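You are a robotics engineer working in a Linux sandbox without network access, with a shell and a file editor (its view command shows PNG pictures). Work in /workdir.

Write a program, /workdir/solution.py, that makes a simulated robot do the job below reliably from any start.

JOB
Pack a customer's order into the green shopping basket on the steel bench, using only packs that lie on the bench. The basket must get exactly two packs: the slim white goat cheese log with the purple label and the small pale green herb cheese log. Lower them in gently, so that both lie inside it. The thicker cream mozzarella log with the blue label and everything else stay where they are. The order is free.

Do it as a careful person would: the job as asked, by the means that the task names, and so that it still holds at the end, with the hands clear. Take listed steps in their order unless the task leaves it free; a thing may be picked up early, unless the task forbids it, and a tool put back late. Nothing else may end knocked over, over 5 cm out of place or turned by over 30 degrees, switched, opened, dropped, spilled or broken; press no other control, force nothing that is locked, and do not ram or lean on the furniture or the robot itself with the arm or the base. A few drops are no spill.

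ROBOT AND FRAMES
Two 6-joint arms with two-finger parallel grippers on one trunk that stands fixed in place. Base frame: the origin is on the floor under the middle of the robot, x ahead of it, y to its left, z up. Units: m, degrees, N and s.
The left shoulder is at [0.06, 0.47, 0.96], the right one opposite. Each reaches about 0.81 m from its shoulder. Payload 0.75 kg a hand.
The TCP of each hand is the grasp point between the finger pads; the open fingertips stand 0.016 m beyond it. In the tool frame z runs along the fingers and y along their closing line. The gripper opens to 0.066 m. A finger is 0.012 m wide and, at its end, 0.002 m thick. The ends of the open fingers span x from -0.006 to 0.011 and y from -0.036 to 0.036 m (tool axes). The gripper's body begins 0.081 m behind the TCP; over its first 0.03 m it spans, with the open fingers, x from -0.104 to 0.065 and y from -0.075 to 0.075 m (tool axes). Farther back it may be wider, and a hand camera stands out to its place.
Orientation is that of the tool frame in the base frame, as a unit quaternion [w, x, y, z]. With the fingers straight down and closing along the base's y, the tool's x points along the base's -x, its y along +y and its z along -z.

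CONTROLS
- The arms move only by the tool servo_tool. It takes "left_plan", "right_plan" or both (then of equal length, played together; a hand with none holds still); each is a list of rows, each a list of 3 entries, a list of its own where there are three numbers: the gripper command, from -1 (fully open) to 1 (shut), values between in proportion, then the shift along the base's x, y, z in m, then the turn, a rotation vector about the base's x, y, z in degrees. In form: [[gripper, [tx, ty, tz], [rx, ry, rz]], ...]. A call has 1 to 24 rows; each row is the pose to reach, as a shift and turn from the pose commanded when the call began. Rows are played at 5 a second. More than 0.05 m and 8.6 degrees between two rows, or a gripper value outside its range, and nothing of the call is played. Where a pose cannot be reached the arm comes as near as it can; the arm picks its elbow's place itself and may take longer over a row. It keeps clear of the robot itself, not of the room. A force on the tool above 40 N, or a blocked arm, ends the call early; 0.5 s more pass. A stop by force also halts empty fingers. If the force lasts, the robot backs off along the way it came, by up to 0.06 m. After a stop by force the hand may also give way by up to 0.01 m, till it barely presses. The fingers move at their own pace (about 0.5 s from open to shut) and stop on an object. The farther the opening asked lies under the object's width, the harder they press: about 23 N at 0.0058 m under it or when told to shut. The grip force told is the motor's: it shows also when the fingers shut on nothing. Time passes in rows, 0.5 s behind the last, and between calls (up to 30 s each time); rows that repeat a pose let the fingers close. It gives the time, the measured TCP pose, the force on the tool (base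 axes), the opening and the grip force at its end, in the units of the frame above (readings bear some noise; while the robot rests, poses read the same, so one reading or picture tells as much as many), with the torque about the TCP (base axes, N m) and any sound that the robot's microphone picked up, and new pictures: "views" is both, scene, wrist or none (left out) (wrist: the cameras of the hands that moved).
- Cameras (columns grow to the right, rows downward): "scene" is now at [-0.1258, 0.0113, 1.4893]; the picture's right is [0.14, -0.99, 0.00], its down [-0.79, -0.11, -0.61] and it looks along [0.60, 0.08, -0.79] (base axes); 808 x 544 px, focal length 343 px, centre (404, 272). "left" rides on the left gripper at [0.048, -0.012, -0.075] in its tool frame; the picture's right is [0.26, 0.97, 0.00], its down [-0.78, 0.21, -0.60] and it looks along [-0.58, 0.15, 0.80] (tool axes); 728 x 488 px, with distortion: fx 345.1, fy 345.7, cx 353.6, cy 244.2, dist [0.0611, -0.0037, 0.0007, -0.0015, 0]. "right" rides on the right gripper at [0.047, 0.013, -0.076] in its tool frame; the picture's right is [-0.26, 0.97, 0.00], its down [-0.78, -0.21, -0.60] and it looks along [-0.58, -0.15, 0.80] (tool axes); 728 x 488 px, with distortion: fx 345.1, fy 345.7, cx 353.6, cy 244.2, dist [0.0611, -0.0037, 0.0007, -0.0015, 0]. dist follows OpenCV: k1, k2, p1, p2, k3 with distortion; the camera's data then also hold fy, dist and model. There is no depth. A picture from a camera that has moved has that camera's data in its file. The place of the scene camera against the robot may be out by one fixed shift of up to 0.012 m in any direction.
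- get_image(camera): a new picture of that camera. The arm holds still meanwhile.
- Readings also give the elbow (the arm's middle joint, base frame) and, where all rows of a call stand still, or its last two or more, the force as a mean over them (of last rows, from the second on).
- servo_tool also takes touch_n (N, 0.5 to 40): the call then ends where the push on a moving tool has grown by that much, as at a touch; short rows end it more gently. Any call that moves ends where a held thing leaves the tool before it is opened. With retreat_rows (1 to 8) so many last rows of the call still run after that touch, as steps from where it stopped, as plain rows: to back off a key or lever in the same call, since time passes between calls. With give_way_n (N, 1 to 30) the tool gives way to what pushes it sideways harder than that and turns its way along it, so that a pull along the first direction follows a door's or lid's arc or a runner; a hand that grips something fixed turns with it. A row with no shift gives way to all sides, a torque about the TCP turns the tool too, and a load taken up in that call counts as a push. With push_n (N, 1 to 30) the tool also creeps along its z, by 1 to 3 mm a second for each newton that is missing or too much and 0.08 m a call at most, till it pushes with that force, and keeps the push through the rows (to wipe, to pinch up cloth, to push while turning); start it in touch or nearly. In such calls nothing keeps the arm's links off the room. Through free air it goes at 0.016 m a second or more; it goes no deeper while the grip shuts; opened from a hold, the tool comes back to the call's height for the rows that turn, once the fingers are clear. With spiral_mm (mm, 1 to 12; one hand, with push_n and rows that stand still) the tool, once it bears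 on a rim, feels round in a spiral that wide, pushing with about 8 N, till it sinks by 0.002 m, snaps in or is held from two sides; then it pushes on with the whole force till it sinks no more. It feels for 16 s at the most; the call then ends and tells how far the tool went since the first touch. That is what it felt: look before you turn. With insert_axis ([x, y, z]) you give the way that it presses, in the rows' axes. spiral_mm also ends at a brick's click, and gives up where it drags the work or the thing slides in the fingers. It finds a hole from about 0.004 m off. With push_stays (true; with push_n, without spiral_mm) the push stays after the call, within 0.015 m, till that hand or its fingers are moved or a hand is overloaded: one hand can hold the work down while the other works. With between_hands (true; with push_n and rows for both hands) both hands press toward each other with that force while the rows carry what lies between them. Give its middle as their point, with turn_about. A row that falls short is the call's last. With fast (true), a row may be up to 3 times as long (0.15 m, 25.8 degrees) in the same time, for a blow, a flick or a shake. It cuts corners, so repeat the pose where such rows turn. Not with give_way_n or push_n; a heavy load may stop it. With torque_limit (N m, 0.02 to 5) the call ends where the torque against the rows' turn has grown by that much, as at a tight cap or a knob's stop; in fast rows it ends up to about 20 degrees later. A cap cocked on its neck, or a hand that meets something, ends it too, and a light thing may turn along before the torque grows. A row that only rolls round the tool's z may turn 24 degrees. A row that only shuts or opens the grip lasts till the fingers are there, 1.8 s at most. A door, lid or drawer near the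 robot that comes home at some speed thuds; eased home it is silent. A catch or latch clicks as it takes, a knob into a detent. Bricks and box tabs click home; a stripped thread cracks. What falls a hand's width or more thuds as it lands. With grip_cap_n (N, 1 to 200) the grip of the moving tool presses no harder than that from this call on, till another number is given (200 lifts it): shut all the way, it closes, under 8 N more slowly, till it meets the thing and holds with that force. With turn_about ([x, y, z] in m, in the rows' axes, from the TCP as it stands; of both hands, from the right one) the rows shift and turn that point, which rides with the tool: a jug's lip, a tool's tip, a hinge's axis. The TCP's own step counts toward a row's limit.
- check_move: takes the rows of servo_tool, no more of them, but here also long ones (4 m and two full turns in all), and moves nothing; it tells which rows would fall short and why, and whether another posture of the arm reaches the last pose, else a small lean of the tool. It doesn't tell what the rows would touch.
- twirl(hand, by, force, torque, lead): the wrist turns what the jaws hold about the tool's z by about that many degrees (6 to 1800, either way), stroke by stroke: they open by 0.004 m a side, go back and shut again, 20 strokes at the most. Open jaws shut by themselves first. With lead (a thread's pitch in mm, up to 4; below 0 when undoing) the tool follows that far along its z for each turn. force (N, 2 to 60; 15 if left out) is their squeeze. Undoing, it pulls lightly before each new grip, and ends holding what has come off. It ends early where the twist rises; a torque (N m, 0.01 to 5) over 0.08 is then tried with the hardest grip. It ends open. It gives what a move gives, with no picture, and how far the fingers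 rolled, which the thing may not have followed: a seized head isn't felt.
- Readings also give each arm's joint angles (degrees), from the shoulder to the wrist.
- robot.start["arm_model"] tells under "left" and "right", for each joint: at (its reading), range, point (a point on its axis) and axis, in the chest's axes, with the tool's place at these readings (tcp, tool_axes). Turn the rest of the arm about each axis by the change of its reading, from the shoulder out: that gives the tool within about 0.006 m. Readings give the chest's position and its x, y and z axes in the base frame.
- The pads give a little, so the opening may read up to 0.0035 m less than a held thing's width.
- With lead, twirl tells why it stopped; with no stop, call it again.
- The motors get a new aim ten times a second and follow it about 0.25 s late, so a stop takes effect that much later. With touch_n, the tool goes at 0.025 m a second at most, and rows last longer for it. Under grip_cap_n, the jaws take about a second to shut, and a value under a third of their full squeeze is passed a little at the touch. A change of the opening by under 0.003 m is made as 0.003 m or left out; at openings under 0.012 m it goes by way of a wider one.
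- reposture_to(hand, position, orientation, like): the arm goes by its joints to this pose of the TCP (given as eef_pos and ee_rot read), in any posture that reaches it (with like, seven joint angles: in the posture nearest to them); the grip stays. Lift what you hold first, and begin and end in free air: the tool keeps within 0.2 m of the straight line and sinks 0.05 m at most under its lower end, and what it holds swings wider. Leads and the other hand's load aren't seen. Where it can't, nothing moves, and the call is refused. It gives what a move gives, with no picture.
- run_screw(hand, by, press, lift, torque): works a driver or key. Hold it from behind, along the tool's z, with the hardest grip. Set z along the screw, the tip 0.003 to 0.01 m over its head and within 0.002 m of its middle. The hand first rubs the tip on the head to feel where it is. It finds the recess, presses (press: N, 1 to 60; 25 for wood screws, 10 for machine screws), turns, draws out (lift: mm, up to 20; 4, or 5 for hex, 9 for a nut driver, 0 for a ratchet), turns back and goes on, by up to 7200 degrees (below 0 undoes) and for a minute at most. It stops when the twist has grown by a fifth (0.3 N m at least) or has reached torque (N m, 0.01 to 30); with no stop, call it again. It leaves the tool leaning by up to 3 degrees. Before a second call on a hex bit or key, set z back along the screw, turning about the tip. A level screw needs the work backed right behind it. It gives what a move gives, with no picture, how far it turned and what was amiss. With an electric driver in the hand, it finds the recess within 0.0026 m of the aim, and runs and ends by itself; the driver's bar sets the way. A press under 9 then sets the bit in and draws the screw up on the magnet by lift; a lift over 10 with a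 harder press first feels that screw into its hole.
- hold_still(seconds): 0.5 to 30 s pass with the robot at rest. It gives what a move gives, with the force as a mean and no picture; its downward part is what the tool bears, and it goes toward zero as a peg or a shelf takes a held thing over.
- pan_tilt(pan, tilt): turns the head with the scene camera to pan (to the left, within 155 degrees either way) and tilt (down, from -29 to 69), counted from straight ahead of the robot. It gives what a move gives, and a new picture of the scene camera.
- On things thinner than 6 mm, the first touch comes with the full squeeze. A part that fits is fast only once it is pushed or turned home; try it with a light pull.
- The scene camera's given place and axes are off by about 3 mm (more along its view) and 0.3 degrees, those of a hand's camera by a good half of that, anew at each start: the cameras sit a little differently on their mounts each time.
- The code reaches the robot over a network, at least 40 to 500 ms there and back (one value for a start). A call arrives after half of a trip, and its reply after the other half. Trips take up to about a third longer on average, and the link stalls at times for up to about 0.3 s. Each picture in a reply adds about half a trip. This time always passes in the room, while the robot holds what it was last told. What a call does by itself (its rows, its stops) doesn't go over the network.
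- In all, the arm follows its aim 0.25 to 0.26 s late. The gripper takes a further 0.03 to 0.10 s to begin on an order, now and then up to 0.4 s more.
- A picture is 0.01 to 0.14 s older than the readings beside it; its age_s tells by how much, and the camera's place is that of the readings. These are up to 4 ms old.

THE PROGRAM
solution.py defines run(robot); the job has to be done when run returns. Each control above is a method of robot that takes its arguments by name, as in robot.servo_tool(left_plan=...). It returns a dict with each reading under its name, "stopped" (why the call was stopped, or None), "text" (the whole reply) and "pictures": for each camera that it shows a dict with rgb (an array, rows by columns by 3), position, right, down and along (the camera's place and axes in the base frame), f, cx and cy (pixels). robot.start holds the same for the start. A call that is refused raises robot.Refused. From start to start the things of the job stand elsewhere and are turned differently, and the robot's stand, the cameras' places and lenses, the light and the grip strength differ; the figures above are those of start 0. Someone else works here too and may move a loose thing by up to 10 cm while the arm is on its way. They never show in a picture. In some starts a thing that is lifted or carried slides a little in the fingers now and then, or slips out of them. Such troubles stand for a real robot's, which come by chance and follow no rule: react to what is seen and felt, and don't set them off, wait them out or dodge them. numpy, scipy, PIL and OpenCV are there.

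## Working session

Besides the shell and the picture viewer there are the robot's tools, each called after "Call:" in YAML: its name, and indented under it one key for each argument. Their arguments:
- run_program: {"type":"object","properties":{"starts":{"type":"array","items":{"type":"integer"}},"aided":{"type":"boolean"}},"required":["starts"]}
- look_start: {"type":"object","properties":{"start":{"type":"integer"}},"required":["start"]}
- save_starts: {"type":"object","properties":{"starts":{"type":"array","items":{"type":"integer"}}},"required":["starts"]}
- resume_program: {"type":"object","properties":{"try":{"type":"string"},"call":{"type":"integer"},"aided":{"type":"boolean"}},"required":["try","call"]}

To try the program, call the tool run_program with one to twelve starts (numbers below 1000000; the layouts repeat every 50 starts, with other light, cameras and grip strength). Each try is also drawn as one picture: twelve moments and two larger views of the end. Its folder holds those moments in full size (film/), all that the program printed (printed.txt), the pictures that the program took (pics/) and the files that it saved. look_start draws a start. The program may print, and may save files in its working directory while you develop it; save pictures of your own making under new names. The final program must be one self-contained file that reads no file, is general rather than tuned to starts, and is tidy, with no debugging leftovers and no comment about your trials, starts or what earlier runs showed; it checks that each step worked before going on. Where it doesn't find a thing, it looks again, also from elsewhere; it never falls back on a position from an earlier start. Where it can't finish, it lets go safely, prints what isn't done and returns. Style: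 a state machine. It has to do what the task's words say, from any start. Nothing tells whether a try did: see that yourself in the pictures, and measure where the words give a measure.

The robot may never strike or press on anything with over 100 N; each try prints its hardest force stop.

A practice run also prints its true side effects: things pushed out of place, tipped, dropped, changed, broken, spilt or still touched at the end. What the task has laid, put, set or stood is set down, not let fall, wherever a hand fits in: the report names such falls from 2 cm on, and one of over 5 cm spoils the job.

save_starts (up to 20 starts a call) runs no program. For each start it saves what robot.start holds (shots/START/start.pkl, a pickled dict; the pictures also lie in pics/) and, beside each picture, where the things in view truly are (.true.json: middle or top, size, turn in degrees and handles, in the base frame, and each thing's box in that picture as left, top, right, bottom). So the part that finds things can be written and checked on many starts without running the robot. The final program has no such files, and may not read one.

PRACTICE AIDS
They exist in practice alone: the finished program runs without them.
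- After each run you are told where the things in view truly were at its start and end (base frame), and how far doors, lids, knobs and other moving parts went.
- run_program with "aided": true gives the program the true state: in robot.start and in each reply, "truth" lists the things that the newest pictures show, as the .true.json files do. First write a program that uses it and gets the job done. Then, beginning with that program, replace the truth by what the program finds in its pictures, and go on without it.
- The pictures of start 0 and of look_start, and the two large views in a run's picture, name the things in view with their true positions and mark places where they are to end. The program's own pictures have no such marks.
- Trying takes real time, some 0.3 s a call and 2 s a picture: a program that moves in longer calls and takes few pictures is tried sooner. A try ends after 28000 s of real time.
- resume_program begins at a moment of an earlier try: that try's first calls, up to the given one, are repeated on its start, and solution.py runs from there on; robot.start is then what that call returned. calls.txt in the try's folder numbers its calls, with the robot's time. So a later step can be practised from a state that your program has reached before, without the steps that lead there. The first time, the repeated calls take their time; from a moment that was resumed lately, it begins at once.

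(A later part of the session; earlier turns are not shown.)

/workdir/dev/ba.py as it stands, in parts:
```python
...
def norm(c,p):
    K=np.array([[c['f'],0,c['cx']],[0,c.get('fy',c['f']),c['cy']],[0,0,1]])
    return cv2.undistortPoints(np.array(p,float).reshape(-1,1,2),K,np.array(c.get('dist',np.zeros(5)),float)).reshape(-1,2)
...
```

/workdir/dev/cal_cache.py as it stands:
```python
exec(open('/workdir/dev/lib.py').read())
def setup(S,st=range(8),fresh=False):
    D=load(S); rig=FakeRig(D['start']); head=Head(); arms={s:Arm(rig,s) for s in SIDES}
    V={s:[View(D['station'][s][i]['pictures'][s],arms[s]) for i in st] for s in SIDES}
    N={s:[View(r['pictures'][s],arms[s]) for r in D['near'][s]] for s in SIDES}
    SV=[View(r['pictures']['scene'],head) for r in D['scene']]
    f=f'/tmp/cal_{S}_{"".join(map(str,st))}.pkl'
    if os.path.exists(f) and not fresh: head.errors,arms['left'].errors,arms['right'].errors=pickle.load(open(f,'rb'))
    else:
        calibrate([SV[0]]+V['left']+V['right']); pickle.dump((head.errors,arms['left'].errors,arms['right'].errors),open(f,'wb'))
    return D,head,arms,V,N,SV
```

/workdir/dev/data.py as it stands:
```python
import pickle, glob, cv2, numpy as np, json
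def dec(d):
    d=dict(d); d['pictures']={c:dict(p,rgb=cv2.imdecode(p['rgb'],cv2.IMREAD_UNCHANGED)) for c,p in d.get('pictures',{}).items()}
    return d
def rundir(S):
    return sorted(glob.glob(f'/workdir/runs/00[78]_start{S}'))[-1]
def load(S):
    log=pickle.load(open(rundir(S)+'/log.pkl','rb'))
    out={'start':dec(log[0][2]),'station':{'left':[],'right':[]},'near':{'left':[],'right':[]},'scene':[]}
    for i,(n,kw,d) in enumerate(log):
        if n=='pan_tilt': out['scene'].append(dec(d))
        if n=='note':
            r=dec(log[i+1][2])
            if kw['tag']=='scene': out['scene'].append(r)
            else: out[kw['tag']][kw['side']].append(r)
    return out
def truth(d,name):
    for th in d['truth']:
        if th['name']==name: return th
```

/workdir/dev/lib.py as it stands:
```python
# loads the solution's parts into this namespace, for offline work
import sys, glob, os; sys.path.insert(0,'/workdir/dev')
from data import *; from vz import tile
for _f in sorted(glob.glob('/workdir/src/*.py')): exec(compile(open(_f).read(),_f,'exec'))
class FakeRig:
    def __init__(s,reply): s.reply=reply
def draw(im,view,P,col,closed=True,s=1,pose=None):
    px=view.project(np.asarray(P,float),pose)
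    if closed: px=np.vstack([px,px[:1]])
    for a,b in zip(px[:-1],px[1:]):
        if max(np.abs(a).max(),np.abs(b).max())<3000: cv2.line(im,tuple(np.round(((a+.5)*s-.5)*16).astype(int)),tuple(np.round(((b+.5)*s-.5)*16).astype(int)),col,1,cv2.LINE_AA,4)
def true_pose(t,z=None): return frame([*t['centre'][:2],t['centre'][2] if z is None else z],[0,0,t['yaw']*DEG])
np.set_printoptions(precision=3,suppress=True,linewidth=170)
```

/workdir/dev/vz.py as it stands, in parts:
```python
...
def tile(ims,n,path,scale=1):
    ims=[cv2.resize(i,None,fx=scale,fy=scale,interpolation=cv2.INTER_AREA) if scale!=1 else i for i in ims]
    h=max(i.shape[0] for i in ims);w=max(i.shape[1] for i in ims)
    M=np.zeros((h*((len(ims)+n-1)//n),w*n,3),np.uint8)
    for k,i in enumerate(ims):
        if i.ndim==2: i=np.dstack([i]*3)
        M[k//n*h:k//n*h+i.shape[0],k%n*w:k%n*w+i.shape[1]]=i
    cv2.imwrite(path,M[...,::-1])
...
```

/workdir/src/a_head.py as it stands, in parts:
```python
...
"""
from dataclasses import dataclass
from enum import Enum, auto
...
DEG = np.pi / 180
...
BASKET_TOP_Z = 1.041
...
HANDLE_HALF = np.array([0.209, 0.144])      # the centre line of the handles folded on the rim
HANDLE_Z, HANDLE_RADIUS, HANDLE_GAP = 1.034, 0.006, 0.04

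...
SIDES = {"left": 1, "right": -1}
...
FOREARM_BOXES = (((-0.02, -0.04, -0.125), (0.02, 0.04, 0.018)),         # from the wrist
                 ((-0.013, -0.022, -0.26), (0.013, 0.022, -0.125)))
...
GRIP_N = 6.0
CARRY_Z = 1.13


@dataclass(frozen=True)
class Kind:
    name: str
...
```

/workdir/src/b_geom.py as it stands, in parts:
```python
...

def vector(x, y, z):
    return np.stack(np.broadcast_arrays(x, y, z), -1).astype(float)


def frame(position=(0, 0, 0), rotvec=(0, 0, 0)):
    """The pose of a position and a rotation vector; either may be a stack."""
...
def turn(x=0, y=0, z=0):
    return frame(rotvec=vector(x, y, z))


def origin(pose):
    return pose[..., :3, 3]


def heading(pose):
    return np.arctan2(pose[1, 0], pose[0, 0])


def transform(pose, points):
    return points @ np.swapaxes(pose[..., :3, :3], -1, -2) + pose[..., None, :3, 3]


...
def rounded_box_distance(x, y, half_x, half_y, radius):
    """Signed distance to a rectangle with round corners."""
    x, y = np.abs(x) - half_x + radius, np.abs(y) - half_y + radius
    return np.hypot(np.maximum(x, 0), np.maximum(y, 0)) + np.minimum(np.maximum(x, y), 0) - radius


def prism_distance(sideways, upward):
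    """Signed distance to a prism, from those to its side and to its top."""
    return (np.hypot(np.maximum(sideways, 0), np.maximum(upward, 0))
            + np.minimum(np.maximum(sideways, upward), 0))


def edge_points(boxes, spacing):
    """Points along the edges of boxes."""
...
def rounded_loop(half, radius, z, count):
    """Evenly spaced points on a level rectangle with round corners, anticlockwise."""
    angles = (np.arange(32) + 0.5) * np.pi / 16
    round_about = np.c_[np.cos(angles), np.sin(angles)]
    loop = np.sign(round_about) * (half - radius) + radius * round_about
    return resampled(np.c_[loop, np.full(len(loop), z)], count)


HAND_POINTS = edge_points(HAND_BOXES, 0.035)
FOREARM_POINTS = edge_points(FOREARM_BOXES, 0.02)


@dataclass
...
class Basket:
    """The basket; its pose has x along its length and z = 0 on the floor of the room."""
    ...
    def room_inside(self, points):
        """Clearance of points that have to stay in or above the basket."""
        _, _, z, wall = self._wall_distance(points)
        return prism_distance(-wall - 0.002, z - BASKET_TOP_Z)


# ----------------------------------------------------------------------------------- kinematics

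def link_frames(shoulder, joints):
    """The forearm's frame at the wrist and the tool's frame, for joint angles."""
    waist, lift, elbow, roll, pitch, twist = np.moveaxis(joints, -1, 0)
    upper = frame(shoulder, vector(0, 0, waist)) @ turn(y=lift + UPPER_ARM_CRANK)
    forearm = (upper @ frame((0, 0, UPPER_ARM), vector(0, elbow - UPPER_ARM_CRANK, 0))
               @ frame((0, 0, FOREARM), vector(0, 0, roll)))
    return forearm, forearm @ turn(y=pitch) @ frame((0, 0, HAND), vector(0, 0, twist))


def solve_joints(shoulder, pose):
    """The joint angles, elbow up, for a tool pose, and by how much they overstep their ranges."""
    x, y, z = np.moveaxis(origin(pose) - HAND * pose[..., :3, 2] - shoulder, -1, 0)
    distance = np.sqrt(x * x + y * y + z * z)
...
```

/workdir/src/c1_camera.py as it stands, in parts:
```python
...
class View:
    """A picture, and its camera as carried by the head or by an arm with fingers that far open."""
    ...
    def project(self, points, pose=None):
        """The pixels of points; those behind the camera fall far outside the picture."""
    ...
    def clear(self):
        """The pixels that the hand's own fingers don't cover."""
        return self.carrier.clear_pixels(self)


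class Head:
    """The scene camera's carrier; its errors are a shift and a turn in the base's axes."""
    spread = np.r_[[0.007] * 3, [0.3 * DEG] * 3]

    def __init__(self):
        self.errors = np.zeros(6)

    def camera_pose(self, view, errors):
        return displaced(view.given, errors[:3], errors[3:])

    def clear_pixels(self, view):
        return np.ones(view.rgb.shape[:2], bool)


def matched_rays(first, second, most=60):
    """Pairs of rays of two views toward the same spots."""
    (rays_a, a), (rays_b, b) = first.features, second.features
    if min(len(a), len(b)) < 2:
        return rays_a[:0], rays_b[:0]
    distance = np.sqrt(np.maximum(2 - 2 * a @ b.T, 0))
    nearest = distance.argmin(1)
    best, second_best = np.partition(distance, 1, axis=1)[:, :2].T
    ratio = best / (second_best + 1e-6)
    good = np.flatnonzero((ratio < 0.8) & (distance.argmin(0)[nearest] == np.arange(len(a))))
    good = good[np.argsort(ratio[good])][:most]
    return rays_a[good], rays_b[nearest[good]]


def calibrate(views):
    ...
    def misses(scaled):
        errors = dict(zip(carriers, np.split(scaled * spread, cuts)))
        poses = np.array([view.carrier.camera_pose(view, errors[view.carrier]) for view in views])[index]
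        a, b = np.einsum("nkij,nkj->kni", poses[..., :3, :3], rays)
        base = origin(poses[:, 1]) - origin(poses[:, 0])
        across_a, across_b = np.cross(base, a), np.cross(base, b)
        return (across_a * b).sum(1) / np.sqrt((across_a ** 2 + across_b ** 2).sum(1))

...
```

View /workdir/pics/t.png

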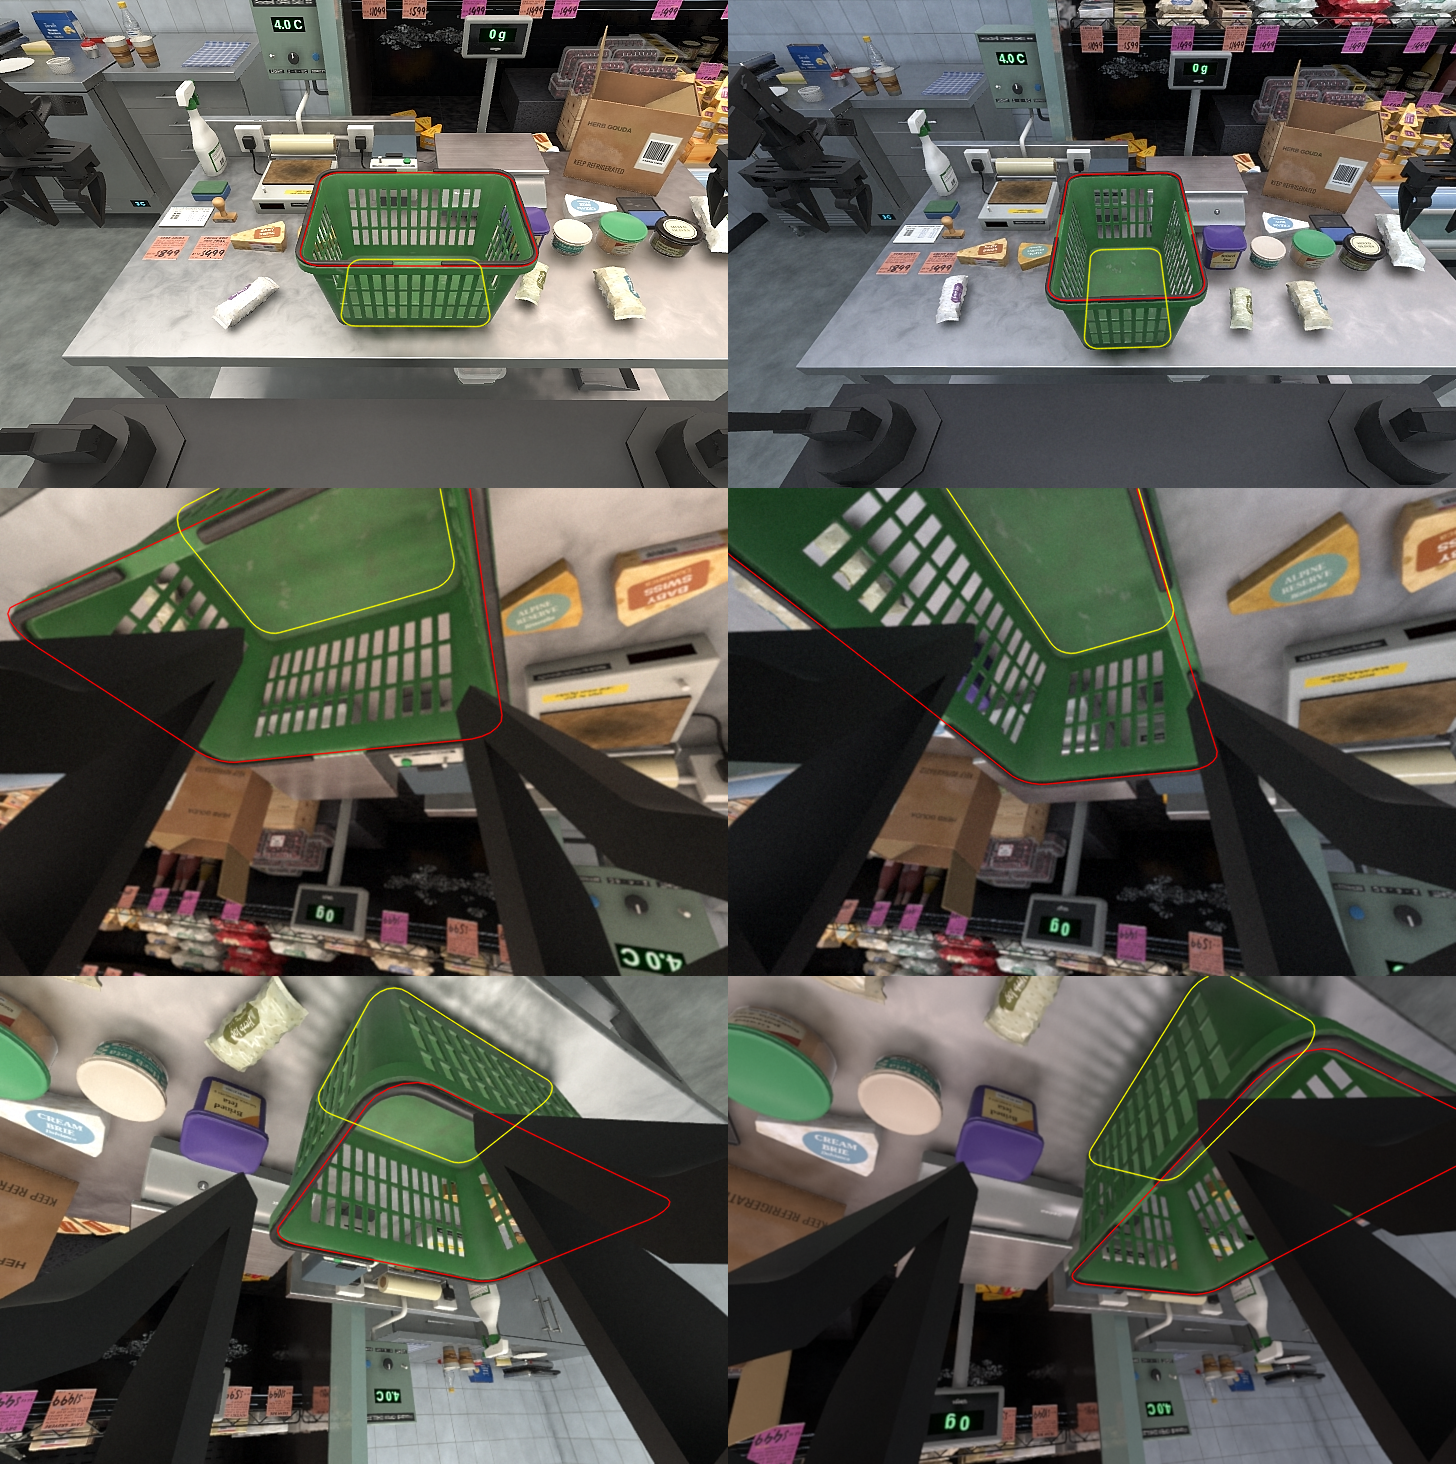

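```bash
cd /workdir; cat > src/c2_basket.py <<'E'


# --------------------------------------------------------------------------------------- seeing

def sample(image, pixels):
    """An image's values at pixels, and zero outside it."""
    flat = np.clip(pixels, -1e4, 1e4).astype(np.float32).reshape(-1, pixels.shape[-2], 2)
    values = cv2.remap(image, flat, None, cv2.INTER_LINEAR, borderMode=cv2.BORDER_CONSTANT)
    return values.reshape(pixels.shape[:-1] + image.shape[2:])


def level_grid(low, high, cell, z):
    x, y = np.meshgrid(np.arange(low[0], high[0], cell), np.arange(low[1], high[1], cell), indexing="ij")
    return vector(x, y, z)


def best_placements(maps, stencil, cell, reach):
    """For each cell of level maps, the best match with a turned stencil, and its yaw.

    The stencil gives one weight for each map from x, y and yaw.
    """
    x, y = np.mgrid[-reach:reach + 1, -reach:reach + 1] * cell
    yaws = np.arange(0, 180, 4) * DEG
    scores = np.array([sum(cv2.filter2D(layer, -1, weights.astype(np.float32), borderType=cv2.BORDER_CONSTANT)
                           for layer, weights in zip(maps, stencil(x * np.cos(yaw) + y * np.sin(yaw),
                                                                   y * np.cos(yaw) - x * np.sin(yaw), yaw)))
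                       for yaw in yaws])
    return scores.max(0), yaws[scores.argmax(0)]


def band(distance, middle, half_width):
    """Weights that sum to one, for the cells at about that distance."""
    weights = np.maximum(1 - np.abs(distance - middle) / half_width, 0)
    return weights / weights.sum()


def fit_edges(pose, spread, outline, strength, views, reaches):
    """Move a pose until the outline it gives runs along edges in the views.

    outline(view, pose) gives points in the thing's frame and their outward normals in the picture;
    strength(view, pixels, normals) rates the edge there from 0 to 1.  The spread tells how far the
    pose may move along and about its axes.  Returns the pose and the strengths along its outline.
    """
    scaled = np.zeros(6)

    def posed(p):
        return pose @ frame(*np.split(p * spread, 2, axis=-1))

    for reach in reaches:
        rows, misses = [np.eye(6)], [-scaled]
        for view in views:
            points, normals = outline(view, posed(scaled))
            pixels = view.project(transform(posed(scaled + 0.01 * np.eye(7, 6, -1)), points))
            size = view.focal[0] / np.linalg.norm(transform(posed(scaled), points) - origin(view.pose), axis=1)
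            steps = np.linspace(-reach, reach, 25)[:, None]
            found = strength(view, pixels[0] + (steps * size)[..., None] * normals, normals)
            found = found * (1 - 0.6 * (steps / reach) ** 2)
            miss = steps[found.argmax(0), 0]
            weight = found.max(0) / (1 + (2 * miss / reach) ** 2) / max(reach / 2, 0.002)
            rows.append((((pixels[1:] - pixels[0]) * normals).sum(-1) / 0.01 / size * weight).T)
            misses.append(miss * weight)
        scaled = scaled + np.linalg.lstsq(np.vstack(rows), np.concatenate(misses), rcond=None)[0]
    return posed(scaled)


def outward_normals(pixels):
    """Unit normals of a closed line of pixels, pointing away from its inside."""
    tangents = np.roll(pixels, -1, 0) - np.roll(pixels, 1, 0)
    normals = tangents[:, ::-1] * (1, -1) / (np.linalg.norm(tangents, axis=1, keepdims=True) + 1e-9)
    return normals * np.sign(((pixels - pixels.mean(0)) * normals).sum())


HANDLE_LINE = rounded_loop(HANDLE_HALF, 0.04, HANDLE_Z, 160)


def handle_outline(view, pose):
    """The inner edge of the handles that lie folded on the basket's rim."""
    eye = origin(np.linalg.inv(pose) @ view.pose)
    aside = np.cross(np.roll(HANDLE_LINE, -1, 0) - np.roll(HANDLE_LINE, 1, 0), HANDLE_LINE - eye)
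    points = HANDLE_LINE + HANDLE_RADIUS * aside / np.linalg.norm(aside, axis=1, keepdims=True)
    pixels = view.project(transform(pose, points))
    shown = (np.abs(points[:, 0]) > HANDLE_GAP) & (sample(view.usable, pixels) > 0.99)
    return points[shown], outward_normals(pixels)[shown]


def handle_strength(view, pixels, normals):
    drop = sample(view.green, pixels - 1.5 * normals) - sample(view.green, pixels + 1.5 * normals)
    return np.maximum(drop, 0) * sample(view.dark, pixels + 2 * normals) * sample(view.usable, pixels)


def rough_basket_pose(view):
    def stencil(x, y, _):
        distance = rounded_box_distance(x, y, *HANDLE_HALF, 0.04)
        return band(distance, -0.014, 0.008) - band(distance, 0, 0.006), band(distance, 0, 0.006)

    grid = level_grid((0.0, -0.6), (1.0, 0.6), 0.005, HANDLE_Z)
    pixels = view.project(grid)
    score, yaw = best_placements([sample(view.green, pixels), sample(view.dark * (1 - view.green), pixels)],
                                 stencil, 0.005, 46)
    best = np.unravel_index(score.argmax(), score.shape)
    return frame(grid[best] * (1, 1, 0), (0, 0, yaw[best]))


def fit_basket(pose, views):
    """The basket near a pose, and the share of its handles that the pictures confirm."""
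    spread = np.array([0.02, 0.02, 0.005, 0, 0, 5 * DEG])
    pose = fit_edges(pose, spread, handle_outline, handle_strength, views, (0.02, 0.015, 0.01, 0.006, 0.004))
    return Basket(pose), edge_support(pose, handle_outline, handle_strength, views, 0.003)


def edge_support(pose, outline, strength, views, tolerance):
    """The mean strength of the edges along the shown part of an outline."""
    found = [np.zeros(10)]
    for view in views:
        points, normals = outline(view, pose)
        points = transform(pose, points)
        size = view.focal[0] / np.linalg.norm(points - origin(view.pose), axis=1)
        steps = np.linspace(-tolerance, tolerance, 9)[:, None] * size
        if len(points):
            found.append(strength(view, view.project(points) + steps[..., None] * normals, normals).max(0))
    return np.concatenate(found).mean()
E
python3 - <<'E'
s=open('/workdir/src/c1_camera.py').read()
s=s.replace('''        return self.carrier.clear_pixels(self)
''','''        return self.carrier.clear_pixels(self)

    @cached_property
    def usable(self):
        """One for the clear pixels away from the picture's border, else zero."""
        return cv2.erode(self.clear.astype(np.float32), np.ones((7, 7)), borderValue=0)

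    @cached_property
    def smooth(self):
        return cv2.GaussianBlur(self.rgb.astype(np.float32), (0, 0), 0.8)

    @cached_property
    def green(self):
        red, green, blue = np.moveaxis(self.smooth, -1, 0)
        return ramp((green - np.maximum(red, blue)) / (green + 8), 0.03, 0.33)

    @cached_property
    def dark(self):
        return ramp(self.smooth.max(-1), 170, 110)
''')
open('/workdir/src/c1_camera.py','w').write(s)
s=open('/workdir/src/b_geom.py').read()
s=s.replace('''def vector(x, y, z):''','''def ramp(value, zero_at, one_at):
    return np.clip((value - zero_at) / (one_at - zero_at), 0, 1)


def vector(x, y, z):''')
open('/workdir/src/b_geom.py','w').write(s)
E
cat > /tmp/b.py <<'E'
exec(open('/workdir/dev/cal_cache.py').read())
import time
def err(p,B):
    a=(heading(p)-heading(B)+np.pi/2)%np.pi-np.pi/2
    return '(%5.1f %5.1f %5.1f|%5.1f)'%(*((origin(p)-origin(B))*1e3),a/DEG)
for S in range(12):
    D,head,arms,V,N,SV=setup(S); B=true_pose(truth(D['scene'][0],'shopping basket'),0)
    t=time.time(); p=rough_basket_pose(SV[0]); t=time.time()-t
    b,q=fit_basket(p,[SV[0]]); o=[f'{S:2d} {t:.1f}s',err(p,B),'scene',err(b.pose,B),'%.2f'%q]
    for s in SIDES:
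        b2,q=fit_basket(b.pose,V[s][4:]); o+=[s[0],err(b2.pose,B),'%.2f'%q]
    print(*o)
E
python3 /tmp/b.py
```

```text
Traceback (most recent call last):
  File "/tmp/b.py", line 11, in <module>
    b2,q=fit_basket(b.pose,V[s][4:]); o+=[s[0],err(b2.pose,B),'%.2f'%q]
         ~~~~~~~~~~^^^^^^^^^^^^^^^^^
  File "/workdir/src/c2_basket.py", line 107, in fit_basket
    pose = fit_edges(pose, spread, handle_outline, handle_strength, views, (0.02, 0.015, 0.01, 0.006, 0.004))
  File "/workdir/src/c2_basket.py", line 56, in fit_edges
    found = strength(view, pixels[0] + (steps * size)[..., None] * normals, normals)
  File "/workdir/src/c2_basket.py", line 87, in handle_strength
    drop = sample(view.green, pixels - 1.5 * normals) - sample(view.green, pixels + 1.5 * normals)
           ~~~~~~^^^^^^^^^^^^^^^^^^^^^^^^^^^^^^^^^^^^
  File "/workdir/src/c2_basket.py", line 7, in sample
    flat = np.clip(pixels, -1e4, 1e4).astype(np.float32).reshape(-1, pixels.shape[-2], 2)
ValueError: cannot reshape array of size 0 into shape (0,2)
```

```bash
cd /workdir; python3 - <<'E'
s=open('/workdir/src/c2_basket.py').read()
s=s.replace('''            points, normals = outline(view, posed(scaled))
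''','''            points, normals = outline(view, posed(scaled))
            if not len(points):
                continue
''')
open('/workdir/src/c2_basket.py','w').write(s)
E
python3 /tmp/b.py
```

```text
 0 0.3s (  2.0   1.0   0.0| -1.0) scene ( -5.2   0.8   5.7| -0.4) 0.67 l ( -1.5   5.0   4.6| -0.5) 0.72 r (  0.4  -3.8   3.8| -0.4) 0.74
 1 0.3s ( 10.0   0.0   0.0|  2.0) scene ( -2.4   0.9  10.1|  0.0) 0.74 l (  6.0   5.8   5.9|  0.2) 0.65 r (  5.7  -3.3   4.1| -0.1) 0.64
 2 0.3s (  0.0   5.0   0.0|  2.0) scene ( -6.9   5.9   7.1|  0.7) 0.74 l ( -2.5   6.6   5.7|  0.8) 0.59 r ( -4.1  -0.2   7.5|  0.7) 0.61
 3 0.3s (  5.0  -5.0   0.0| -2.0) scene ( -2.9  -5.9   4.6| -0.6) 0.69 l (  9.8   0.4   1.1| -0.3) 0.68 r (  2.7  -6.2   1.4| -0.8) 0.63
 4 0.2s ( 10.0   5.0   0.0| -2.0) scene ( -0.2   3.0   8.0| -0.2) 0.74 l (  6.2   6.0   4.4|  0.4) 0.60 r (  3.7  -6.2   7.4| -0.0) 0.67
 5 0.3s (  4.0   4.0   0.0|  2.0) scene ( -5.6   0.2   7.4|  0.2) 0.68 l ( -5.3   5.2   7.6|  0.4) 0.66 r ( -3.1  -0.7   4.5|  0.1) 0.66
 6 0.3s ( -2.0   0.0   0.0|  0.0) scene (-11.5   0.7   9.5|  0.3) 0.65 l ( -2.7   6.3   6.1|  0.2) 0.66 r (  3.9  -0.6   3.3| -0.1) 0.67
 7 0.3s (  0.0   0.0   0.0| -2.0) scene ( -6.7   0.5   6.5|  0.1) 0.73 l (  1.7   2.2   2.3|  0.2) 0.65 r ( -2.3  -3.9   5.7| -0.1) 0.67
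 8 0.3s ( 10.0   0.0   0.0|  2.0) scene ( -0.7   0.7   9.0|  0.1) 0.74 l (  3.5   5.6   9.4|  0.4) 0.65 r (  7.0  -2.8   5.0|  0.2) 0.63
 9 0.3s ( 10.0 -10.0   0.0| -2.0) scene ( -2.7  -7.0   8.7| -0.5) 0.76 l (  1.5  -1.8   6.4| -0.1) 0.73 r ( -0.8  -5.0   6.1| -0.5) 0.64
10 0.3s (-10.0   0.0   0.0|  2.0) scene ( -8.7  -0.6   0.6|  0.3) 0.69 l ( -6.7   1.0  -0.6|  0.5) 0.66 r ( -1.9  -5.2  -0.9| -0.2) 0.63
11 0.3s (  0.0   1.0   0.0|  1.0) scene ( -8.6   2.3   9.0|  0.4) 0.71 l ( -1.9   5.3   3.9|  0.4) 0.62 r ( -2.7  -0.4   5.2|  0.3) 0.64
```

```bash
cd /workdir; cat > /tmp/b2.py <<'E'
exec(open('/workdir/dev/cal_cache.py').read())
from scipy.optimize import minimize
SS=[setup(S) for S in range(12)]
print([t for t in SS[1][0]['scene'][0]['truth'] if 'basket' in t['name']])
def run(p):
    global HANDLE_LINE,HANDLE_RADIUS
    HANDLE_LINE=rounded_loop(np.array(p[:2])/1e3,p[2]/1e3,p[3]/1e3,160); HANDLE_RADIUS=p[4]/1e3
    Q=[];E=[]
    for D,head,arms,V,N,SV in SS:
        B=true_pose(truth(D['scene'][0],'shopping basket'),0)
        vs=[SV[0]]+V['left'][4:7]+V['right'][4:7]
        b,q=fit_basket(B,vs); Q.append(edge_support(b.pose,handle_outline,handle_strength,vs,0.0015)); E.append(origin(b.pose)-origin(B))
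    return np.mean(Q),np.mean(E,0)*1e3
p=np.array([209,144,40,1034,6.]); best=run(p); print(p,best)
for it in range(3):
  for i,st in ((0,2),(1,2),(2,5),(4,1.5)):
    for sg in (1,-1):
        while True:
            q=p.copy(); q[i]+=sg*st/(1+it*.5); r=run(q)
            if r[0]>best[0]: p,best=q,r
            else: break
  print(p,best)
E
time python3 /tmp/b2.py
```

```text
[{'name': 'shopping basket', 'centre': [0.42, -0.02, 0.915], 'size': [0.43, 0.3, 0.23], 'yaw': -90.0, 'tilt': 0, 'foot_top_z': [0.8, 1.03]}, {'name': 'shopping basket right handle', 'centre': [0.421, -0.182, 1.034], 'handles': [[0.42, -0.229, 1.034]], 'moves': 'turns', 'axis': [1.0, 0.0, 0.0], 'pivot': [0.42, -0.06, 1.034], 'now': 90.0, 'shut_open': [90.0, -12.0]}, {'name': 'shopping basket left handle', 'centre': [0.421, 0.142, 1.034], 'handles': [[0.42, 0.189, 1.034]], 'moves': 'turns', 'axis': [-1.0, 0.0, 0.0], 'pivot': [0.42, 0.02, 1.034], 'now': 90.0, 'shut_open': [90.0, -12.0]}]
[ 209.  144.   40. 1034.    6.] (np.float64(0.588166038204029), array([1.575, 0.368, 3.78 ]))
[ 211.  146.   35. 1034.    6.] (np.float64(0.6686355024363535), array([ 1.861, -0.132,  2.15 ]))
[ 211.  146.   35. 1034.    6.] (np.float64(0.6686355024363535), array([ 1.861, -0.132,  2.15 ]))
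[ 211.  146.   35. 1034.    6.] (np.float64(0.6686355024363535), array([ 1.861, -0.132,  2.15 ]))
real	0m26.713s
user	0m25.628s
sys	0m0.983s
```

```bash
cd /workdir; sed -i 's/= 1.034, 0.006, 0.04/= 1.034, 0.0035, 0.04/' src/a_head.py; sed -i 's/rounded_loop(HANDLE_HALF, 0.04,/rounded_loop(HANDLE_HALF, 0.034,/; s/\*HANDLE_HALF, 0.04)/*HANDLE_HALF, 0.034)/' src/c2_basket.py; python3 /tmp/b.py
```

```text
 0 0.3s (  2.0   1.0   0.0| -1.0) scene (  6.5   0.3  -3.0| -0.3) 0.66 l (  2.4  -0.2  -0.1| -0.3) 0.73 r (  4.5   2.0  -1.2| -0.1) 0.75
 1 0.3s ( 10.0   0.0   0.0|  2.0) scene (  6.2   0.6   2.5| -0.0) 0.75 l (  5.2   1.2   3.1|  0.2) 0.64 r (  4.7   0.4   1.7|  0.1) 0.64
 2 0.3s (  0.0   5.0   0.0|  2.0) scene (  1.3   6.3  -0.3|  0.7) 0.73 l ( -5.7   3.7   5.1|  0.7) 0.62 r ( -2.5   6.3   2.9|  0.6) 0.62
 3 0.3s (  5.0  -5.0   0.0| -2.0) scene (  5.8  -7.0  -3.0| -0.5) 0.70 l (  8.8  -3.5  -1.5| -0.2) 0.68 r (  5.6  -2.1  -3.8| -0.7) 0.67
 4 0.3s ( 10.0   5.0   0.0| -2.0) scene (  8.8   3.0   0.5|  0.0) 0.74 l (  8.3   0.2   0.3| -0.1) 0.59 r (  7.2  -0.6   2.4|  0.0) 0.70
 5 0.3s (  4.0   4.0   0.0|  2.0) scene (  4.4   0.5  -1.1|  0.1) 0.67 l ( -1.8  -0.9   2.6|  0.0) 0.68 r ( -2.5   3.2   1.2|  0.4) 0.68
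 6 0.3s ( -2.0   0.0   0.0|  0.0) scene ( -2.0   0.4   1.0|  0.3) 0.65 l ( -0.7   1.4   1.9|  0.5) 0.70 r (  7.9   6.6  -2.3| -0.1) 0.69
 7 0.3s (  0.0   0.0   0.0| -2.0) scene (  2.3   0.3  -1.3|  0.1) 0.75 l (  0.4  -1.9   0.0|  0.2) 0.65 r ( -0.4   0.9   1.4| -0.1) 0.69
 8 0.3s ( 10.0   0.0   0.0|  2.0) scene (  7.2   0.5   2.0|  0.0) 0.75 l (  4.4  -0.1   5.5|  0.3) 0.66 r (  6.3   1.7   2.2|  0.1) 0.65
 9 0.3s ( 10.0 -10.0   0.0| -2.0) scene (  4.6  -7.8   1.7| -0.4) 0.76 l (  4.0  -8.9   1.8| -0.6) 0.73 r (  2.2  -0.4   1.3| -0.5) 0.68
10 0.3s ( -5.0   0.0   0.0|  2.0) scene (  1.1  -0.8  -7.3|  0.2) 0.69 l ( -4.3  -5.1  -5.0|  0.1) 0.66 r (  1.4  -1.5  -6.0| -0.3) 0.64
11 0.3s (  0.0   1.0   0.0|  1.0) scene (  1.5   0.3   0.3|  0.3) 0.72 l ( -1.8  -0.4   0.9|  0.4) 0.63 r (  0.6   3.1   0.5|  0.5) 0.64
```

```bash
cd /workdir; python3 - <<'E'
s=open('/workdir/src/c1_camera.py').read()
i=s.index('def matched_rays')
open('/workdir/src/c1_camera.py','w').write(s[:i].rstrip()+'\n')
E
cat > src/c2_edges.py <<'E'


# ---------------------------------------------------------------------------- fitting to pictures

def sample(image, pixels):
    """An image's values at pixels, and zero outside it."""
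    shape = pixels.shape[:-1] + image.shape[2:]
    if not pixels.size:
        return np.zeros(shape)
    flat = np.clip(pixels, -1e4, 1e4).astype(np.float32).reshape(-1, pixels.shape[-2], 2)
    return cv2.remap(image, flat, None, cv2.INTER_LINEAR, borderMode=cv2.BORDER_CONSTANT).reshape(shape)


def level_grid(low, high, cell, z):
    x, y = np.meshgrid(np.arange(low[0], high[0], cell), np.arange(low[1], high[1], cell), indexing="ij")
    return vector(x, y, z)


def band(distance, middle, half_width):
    """Weights that sum to one, for the cells at about that distance."""
    weights = np.maximum(1 - np.abs(distance - middle) / half_width, 0)
    return weights / weights.sum()


def best_placements(maps, stencil, cell, reach):
    """For each cell of level maps, the best match with a turned stencil, and its yaw.

    stencil(x, y, yaw) gives weights for each map, at places along and across the thing.
    """
    x, y = np.mgrid[-reach:reach + 1, -reach:reach + 1] * cell
    yaws = np.arange(0, 180, 4) * DEG
    scores = np.zeros(yaws.shape + maps[0].shape)
    for score, yaw in zip(scores, yaws):
        along, across = x * np.cos(yaw) + y * np.sin(yaw), y * np.cos(yaw) - x * np.sin(yaw)
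        for layer, weights in zip(maps, stencil(along, across, yaw)):
            score += cv2.filter2D(layer, -1, weights.astype(np.float32), borderType=cv2.BORDER_CONSTANT)
    return scores.max(0), yaws[scores.argmax(0)]


def outward_normals(pixels):
    """Unit normals of a closed line of pixels, pointing away from its inside."""
    tangents = np.roll(pixels, -1, 0) - np.roll(pixels, 1, 0)
    normals = tangents[:, ::-1] * (1, -1) / (np.linalg.norm(tangents, axis=1, keepdims=True) + 1e-9)
    return normals * np.sign(((pixels - pixels.mean(0)) * normals).sum())


def improved(scaled, misses):
    """One Gauss-Newton step, for parameters and misses that are both scaled to a spread of one."""
    units, miss = np.eye(len(scaled)), misses(scaled)
    slopes = np.stack([(misses(scaled + 1e-3 * unit) - miss) / 1e-3 for unit in units], 1)
    return scaled - np.linalg.lstsq(np.vstack([slopes, units]), np.r_[miss, scaled], rcond=None)[0]


class Edges:
    """The edges that a view shows within reach of a thing's outline."""

    def __init__(self, view, thing, reach):
        self.view = view
        self.points, self.normals = thing.outline(view)
        points = transform(thing.pose, self.points)
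        pixels = view.project(points)
        scale = view.focal[0] / np.linalg.norm(points - origin(view.pose), axis=1)
        steps = np.linspace(-1, 1, 25)[:, None]
        found = thing.edge_strength(view, pixels + (steps * reach * scale)[..., None] * self.normals, self.normals)
        found = found * sample(view.usable, pixels) * (1 - 0.6 * steps ** 2)
        step = steps[found.argmax(0), 0]
        self.strength = found.max(0)
        self.targets = pixels + (step * reach * scale)[:, None] * self.normals
        self.weights = self.strength / (1 + 4 * step ** 2) / max(reach / 2, 0.002) / scale

    def misses(self, pose, camera=None):
        pixels = self.view.project(transform(pose, self.points), camera)
        return ((pixels - self.targets) * self.normals).sum(1) * self.weights


def fitted(thing, views, spread, reaches):
    """The thing moved so that its outline runs along edges; spread is how far it may shift and turn."""
    scaled = np.zeros(6)

    def posed(p):
        return thing.pose @ frame(*np.split(p * spread, 2))

    for reach in reaches:
        found = [(Edges(view, replace(thing, pose=posed(scaled)), reach), view.pose) for view in views]
        scaled = improved(scaled, lambda p: np.concatenate([edges.misses(posed(p), eye) for edges, eye in found]))
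    return replace(thing, pose=posed(scaled))


def support(thing, views, reach=0.004):
    """How well edges confirm the shown part of a thing's outline, from 0 to 1."""
    return np.concatenate([np.zeros(5)] + [Edges(view, thing, reach).strength for view in views]).mean()


def find_basket(view):
    """The basket in a picture from above, or None."""
    def stencil(x, y, _):
        distance = rounded_box_distance(x, y, *HANDLE_HALF, HANDLE_BEND)
        return band(distance, -0.014, 0.008) - band(distance, 0, 0.006), band(distance, 0, 0.006)

    grid = level_grid((0.0, -0.6), (1.0, 0.6), 0.005, HANDLE_Z)
    pixels = view.project(grid)
    maps = sample(view.green, pixels), sample(view.dark * (1 - view.green), pixels)
    score, yaw = best_placements(maps, stencil, 0.005, 46)
    best = np.unravel_index(score.argmax(), score.shape)
    basket = fitted(Basket(frame(grid[best] * (1, 1, 0), (0, 0, yaw[best]))), [view],
                    BASKET_SPREAD, (0.02, 0.015, 0.01, 0.006, 0.004))
    return basket if support(basket, [view]) > 0.4 else None


def matched_rays(first, second, most=60):
    """Pairs of rays of two views toward the same spots."""
    (rays_a, a), (rays_b, b) = first.features, second.features
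    if min(len(a), len(b)) < 2:
        return np.zeros((0, 2, 3))
    distance = np.sqrt(np.maximum(2 - 2 * a @ b.T, 0))
    nearest = distance.argmin(1)
    best, second_best = np.partition(distance, 1, axis=1)[:, :2].T
    ratio = best / (second_best + 1e-6)
    good = np.flatnonzero((ratio < 0.8) & (distance.argmin(0)[nearest] == np.arange(len(a))))
    good = good[np.argsort(ratio[good])][:most]
    return np.stack([rays_a[good], rays_b[nearest[good]]], 1)


def calibrate(views, basket):
    """Fit the errors of the cameras' carriers, so that all views agree on spots and on the basket.

    Gives the basket, and for each carrier the number of its rays that meet their partners.
    """
    carriers = list(dict.fromkeys(view.carrier for view in views))
    spreads = [carrier.spread for carrier in carriers] + [BASKET_SPREAD * (1, 1, 0, 0, 0, 1)]
    spread, cuts = np.concatenate(spreads), np.cumsum([len(part) for part in spreads])[:-1]
    pairs = {(i, j): matched_rays(views[i], views[j]) for i, j in combinations(range(len(views)), 2)
             if np.linalg.norm(origin(views[i].given) - origin(views[j].given)) > 0.04}
    index = np.concatenate([np.tile(pair, (len(rays), 1)) for pair, rays in pairs.items()])
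    rays = np.concatenate(list(pairs.values()))

    def unpacked(scaled):
        *errors, move = np.split(scaled * spread, cuts)
        errors = dict(zip(carriers, errors))
        cameras = np.array([view.carrier.camera_pose(view, errors[view.carrier]) for view in views])
        return errors, cameras, basket.pose @ frame(move[:3], move[3:])

    def ray_misses(cameras):
        a, b = np.einsum("nkij,nkj->kni", cameras[index, :3, :3], rays)
        base = origin(cameras[index[:, 1]]) - origin(cameras[index[:, 0]])
        across_a, across_b = np.cross(base, a), np.cross(base, b)
        return (across_a * b).sum(1) / np.sqrt((across_a ** 2 + across_b ** 2).sum(1))

    def misses(scaled):
        _, cameras, pose = unpacked(scaled)
        return np.concatenate([weights * ray_misses(cameras)]
                              + [edges.misses(pose, camera) for edges, camera in zip(found, cameras)])

    scaled = np.zeros(len(spread))
    for tolerance, reach in CALIBRATION_STAGES:
        errors, cameras, pose = unpacked(scaled)
        for carrier in carriers:
            carrier.errors = errors[carrier]
        weights = 0.5 / tolerance / (1 + (ray_misses(cameras) / tolerance) ** 2)
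        found = [Edges(view, Basket(pose), reach) for view in views] if reach else []
        scaled = improved(scaled, misses)
    meeting = np.bincount(index[np.abs(ray_misses(cameras)) < 0.3 * DEG].ravel(), minlength=len(views))
    calibrate.debug = ray_misses(cameras)
    return Basket(pose), {carrier: meeting[[view.carrier is carrier for view in views]].sum() for carrier in carriers}
E
rm src/c2_basket.py
python3 - <<'E'
s=open('/workdir/src/a_head.py').read()
s=s.replace('from dataclasses import dataclass','from dataclasses import dataclass, replace')
s=s.replace('HANDLE_Z, HANDLE_RADIUS, HANDLE_GAP = 1.034, 0.0035, 0.04','HANDLE_Z, HANDLE_RADIUS, HANDLE_BEND, HANDLE_GAP = 1.034, 0.0035, 0.034, 0.04')
s=s.replace('''CARRY_Z = 1.13
''','''CARRY_Z = 1.13
BASKET_SPREAD = np.array([0.02, 0.02, 0.003, 0, 0, 5 * DEG])
CALIBRATION_STAGES = [(degrees * DEG, reach) for degrees, reach in (    # for rays, and for the rim
    (4, 0), (2, 0), (1, 0), (0.5, 0), (0.3, 0), (0.2, 0.015), (0.2, 0.01), (0.2, 0.006), (0.2, 0.004), (0.2, 0.004))]
''')
open('/workdir/src/a_head.py','w').write(s)
s=open('/workdir/src/b_geom.py').read()
s=s.replace('''FOREARM_POINTS = edge_points(FOREARM_BOXES, 0.02)
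''','''FOREARM_POINTS = edge_points(FOREARM_BOXES, 0.02)
HANDLE_LINE = rounded_loop(HANDLE_HALF, HANDLE_BEND, HANDLE_Z, 160)
''')
s=s.replace('''        return prism_distance(-wall - 0.002, z - BASKET_TOP_Z)
''','''        return prism_distance(-wall - 0.002, z - BASKET_TOP_Z)

    def outline(self, view):
        """Points on the inner edge of the handles that lie on the rim, and its normals in the view."""
        eye = origin(np.linalg.inv(self.pose) @ view.pose)
        aside = np.cross(np.roll(HANDLE_LINE, -1, 0) - np.roll(HANDLE_LINE, 1, 0), HANDLE_LINE - eye)
        points = HANDLE_LINE + HANDLE_RADIUS * aside / np.linalg.norm(aside, axis=1, keepdims=True)
        pixels = view.project(transform(self.pose, points))
        normals = outward_normals(pixels, view.project(transform(self.pose, points * (0.98, 0.98, 1))))
        shown = (np.abs(points[:, 0]) > HANDLE_GAP) & (sample(view.usable, pixels) > 0.99)
        return points[shown], normals[shown]

    @staticmethod
    def edge_strength(view, pixels, normals):
        drop = sample(view.green, pixels - 1.5 * normals) - sample(view.green, pixels + 1.5 * normals)
        return np.maximum(drop, 0) * sample(view.dark, pixels + 2 * normals)
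''')
open('/workdir/src/b_geom.py','w').write(s)
s=open('/workdir/src/c2_edges.py').read()
s=s.replace('''def outward_normals(pixels):
    """Unit normals of a closed line of pixels, pointing away from its inside."""''','''def outward_normals(pixels, inner):
    """Unit normals of a closed line of pixels, pointing away from inner pixels."""''')
s=s.replace("np.sign(((pixels - pixels.mean(0)) * normals).sum())","np.sign(((pixels - inner) * normals).sum(1, keepdims=True))")
open('/workdir/src/c2_edges.py','w').write(s)
s=open('/workdir/dev/cal_cache.py').read()
s=s.replace("calibrate([SV[0]]+V['left']+V['right']);","setup.out=calibrate([SV[0]]+V['left']+V['right'],find_basket(SV[0]));")
open('/workdir/dev/cal_cache.py','w').write(s)
E
rm /tmp/cal_*.pkl
cat > /tmp/b.py <<'E'
exec(open('/workdir/dev/cal_cache.py').read())
import time
def err(p,B):
    a=(heading(p)-heading(B)+np.pi/2)%np.pi-np.pi/2
    return '(%5.1f %5.1f %5.1f|%5.1f)'%(*((origin(p)-origin(B))*1e3),a/DEG)
st=eval(sys.argv[1])
for S in range(12):
    t=time.time(); D,head,arms,V,N,SV=setup(S,st,fresh=True); t=time.time()-t; B=true_pose(truth(D['scene'][0],'shopping basket'),0)
    b,n=setup.out; m=calibrate.debug
    o=[f'{S:2d} {t:.1f}s',err(b.pose,B),list(map(int,n.values())),'%.3f'%(np.std(m[np.abs(m)<.3*DEG])/DEG),head.errors[:3]*1e3]
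    for nm,vs in (('s',SV[:1]),('l',V['left']),('r',V['right'])):
        b2=fitted(b,vs,BASKET_SPREAD,(.01,.006,.004)); o+=[nm,err(b2.pose,b.pose),'%.2f'%support(b2,vs)]
    print(*o)
E
python3 /tmp/b.py 'range(8)'
```

```text
 0 5.2s (  2.9   1.5   4.0| -0.2) [335, 2103, 1094] 0.085 [-1.222  0.468 -1.342] s (  0.8  -0.1  -0.6| -0.1) 0.68 l ( -0.2  -0.0  -0.1| -0.1) 0.73 r (  0.6   0.2  -0.4|  0.2) 0.75
 1 5.6s (  2.8   0.5   7.5|  0.1) [306, 2051, 1315] 0.084 [-3.561  0.132 -3.495] s (  0.9  -0.0  -0.4| -0.1) 0.77 l ( -0.1   0.3   0.0|  0.0) 0.65 r (  0.4  -0.1  -0.6|  0.1) 0.65Traceback (most recent call last):
  File "/tmp/b.py", line 8, in <module>
    t=time.time(); D,head,arms,V,N,SV=setup(S,st,fresh=True); t=time.time()-t; B=true_pose(truth(D['scene'][0],'shopping basket'),0)
                                      ~~~~~^^^^^^^^^^^^^^^^^
  File "<string>", line 10, in setup
  File "/workdir/src/c2_edges.py", line 156, in calibrate
    errors, cameras, pose = unpacked(scaled)
                            ~~~~~~~~^^^^^^^^
  File "/workdir/src/c2_edges.py", line 141, in unpacked
    return errors, cameras, basket.pose @ frame(move[:3], move[3:])
                            ^^^^^^^^^^^
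AttributeError: 'NoneType' object has no attribute 'pose'
```

```bash
cd /workdir; python3 - <<'E'
s=open('/workdir/src/a_head.py').read()
s=s.replace("BASKET_SPREAD = np.array([0.02, 0.02, 0.003,","BASKET_SPREAD = np.array([0.02, 0.02, 0.01,")
open('/workdir/src/a_head.py','w').write(s)
s=open('/workdir/src/c2_edges.py').read()
s=s.replace("return errors, cameras, basket.pose @ frame(move[:3], move[3:])","return errors, cameras, basket.pose @ frame(move[:3] - (0, 0, basket.pose[2, 3]), move[3:])")
open('/workdir/src/c2_edges.py','w').write(s)
E
cat > /tmp/b3.py <<'E'
exec(open('/workdir/dev/lib.py').read())
def err(p,B):
    a=(heading(p)-heading(B)+np.pi/2)%np.pi-np.pi/2
    return '(%5.1f %5.1f %5.1f|%5.1f)'%(*((origin(p)-origin(B))*1e3),a/DEG)
_s=support
def support(*a,**k):
    global last; last=(_s(*a,**k),a[0]); return last[0]
for S in range(20):
    st=pickle.load(open(f'/workdir/shots/{S}/start.pkl','rb')); T=json.load(open(f'/workdir/shots/{S}/pics/000_scene.true.json'))
    B=true_pose([t for t in T['things'] if t['name']=='shopping basket'][0],0)
    pics=[st['pictures']['scene']]+([load(S)['scene'][0]['pictures']['scene']] if S<12 else [])
    o=[S]
    for p in pics: find_basket(View(p,Head())); o+=['%.2f'%last[0],err(last[1].pose,B)]
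    print(*o)
E
python3 /tmp/b3.py
```

```text
0 0.68 (  5.4   0.3   5.5| -0.5) 0.68 (  5.7   0.9   4.8| -0.5)
1 0.77 (  6.8   2.8   8.5|  0.3) 0.77 (  6.3   2.4   8.5|  0.3)
2 0.39 (-40.4  74.5  -0.7|-89.1) 0.28 ( 76.8  72.1   3.6| 90.0)
3 0.27 ( 88.7 -77.3  -6.5| 89.9) 0.27 ( 87.7 -76.1  -5.5|-89.9)
4 0.75 (  6.3  -1.7   5.3| -0.1) 0.75 (  6.8  -1.7   5.7| -0.2)
5 0.69 (  6.0  -3.9   5.1|  0.1) 0.69 (  6.2  -3.9   4.8|  0.1)
6 0.68 (  0.4   1.2   8.3|  0.1) 0.67 (  0.1   1.0   8.9|  0.1)
7 0.76 (  3.7  -1.6   7.0| -0.3) 0.77 (  3.7  -1.2   7.1| -0.3)
8 0.75 (  8.8   3.5   9.6| -0.2) 0.41 (-41.9  72.0   1.8|-89.8)
9 0.28 ( 85.0 -73.3  -3.7|-89.8) 0.29 ( 83.2 -72.7  -2.0|-89.9)
10 0.71 (  6.8   2.2   3.1|  0.2) 0.71 (  6.9   2.1   3.4|  0.2)
11 0.73 (  0.1  -5.2   7.3|  0.3) 0.74 ( -0.2  -5.2   7.3|  0.2)
12 0.71 (  0.2   4.6   7.1|  0.1)
13 0.77 (  6.2   4.8   7.1|  0.0)
14 0.23 ( 81.5 -66.6   1.7|-89.9)
15 0.75 (  9.8  -1.6   4.8| -0.5)
16 0.74 (  5.0   7.0  10.9|  0.2)
17 0.76 (  3.7   1.5   5.8|  0.0)
18 0.30 ( 83.8 -64.1  -2.1| 88.7)
19 0.61 (  6.8   2.5   7.9| -0.2)
```

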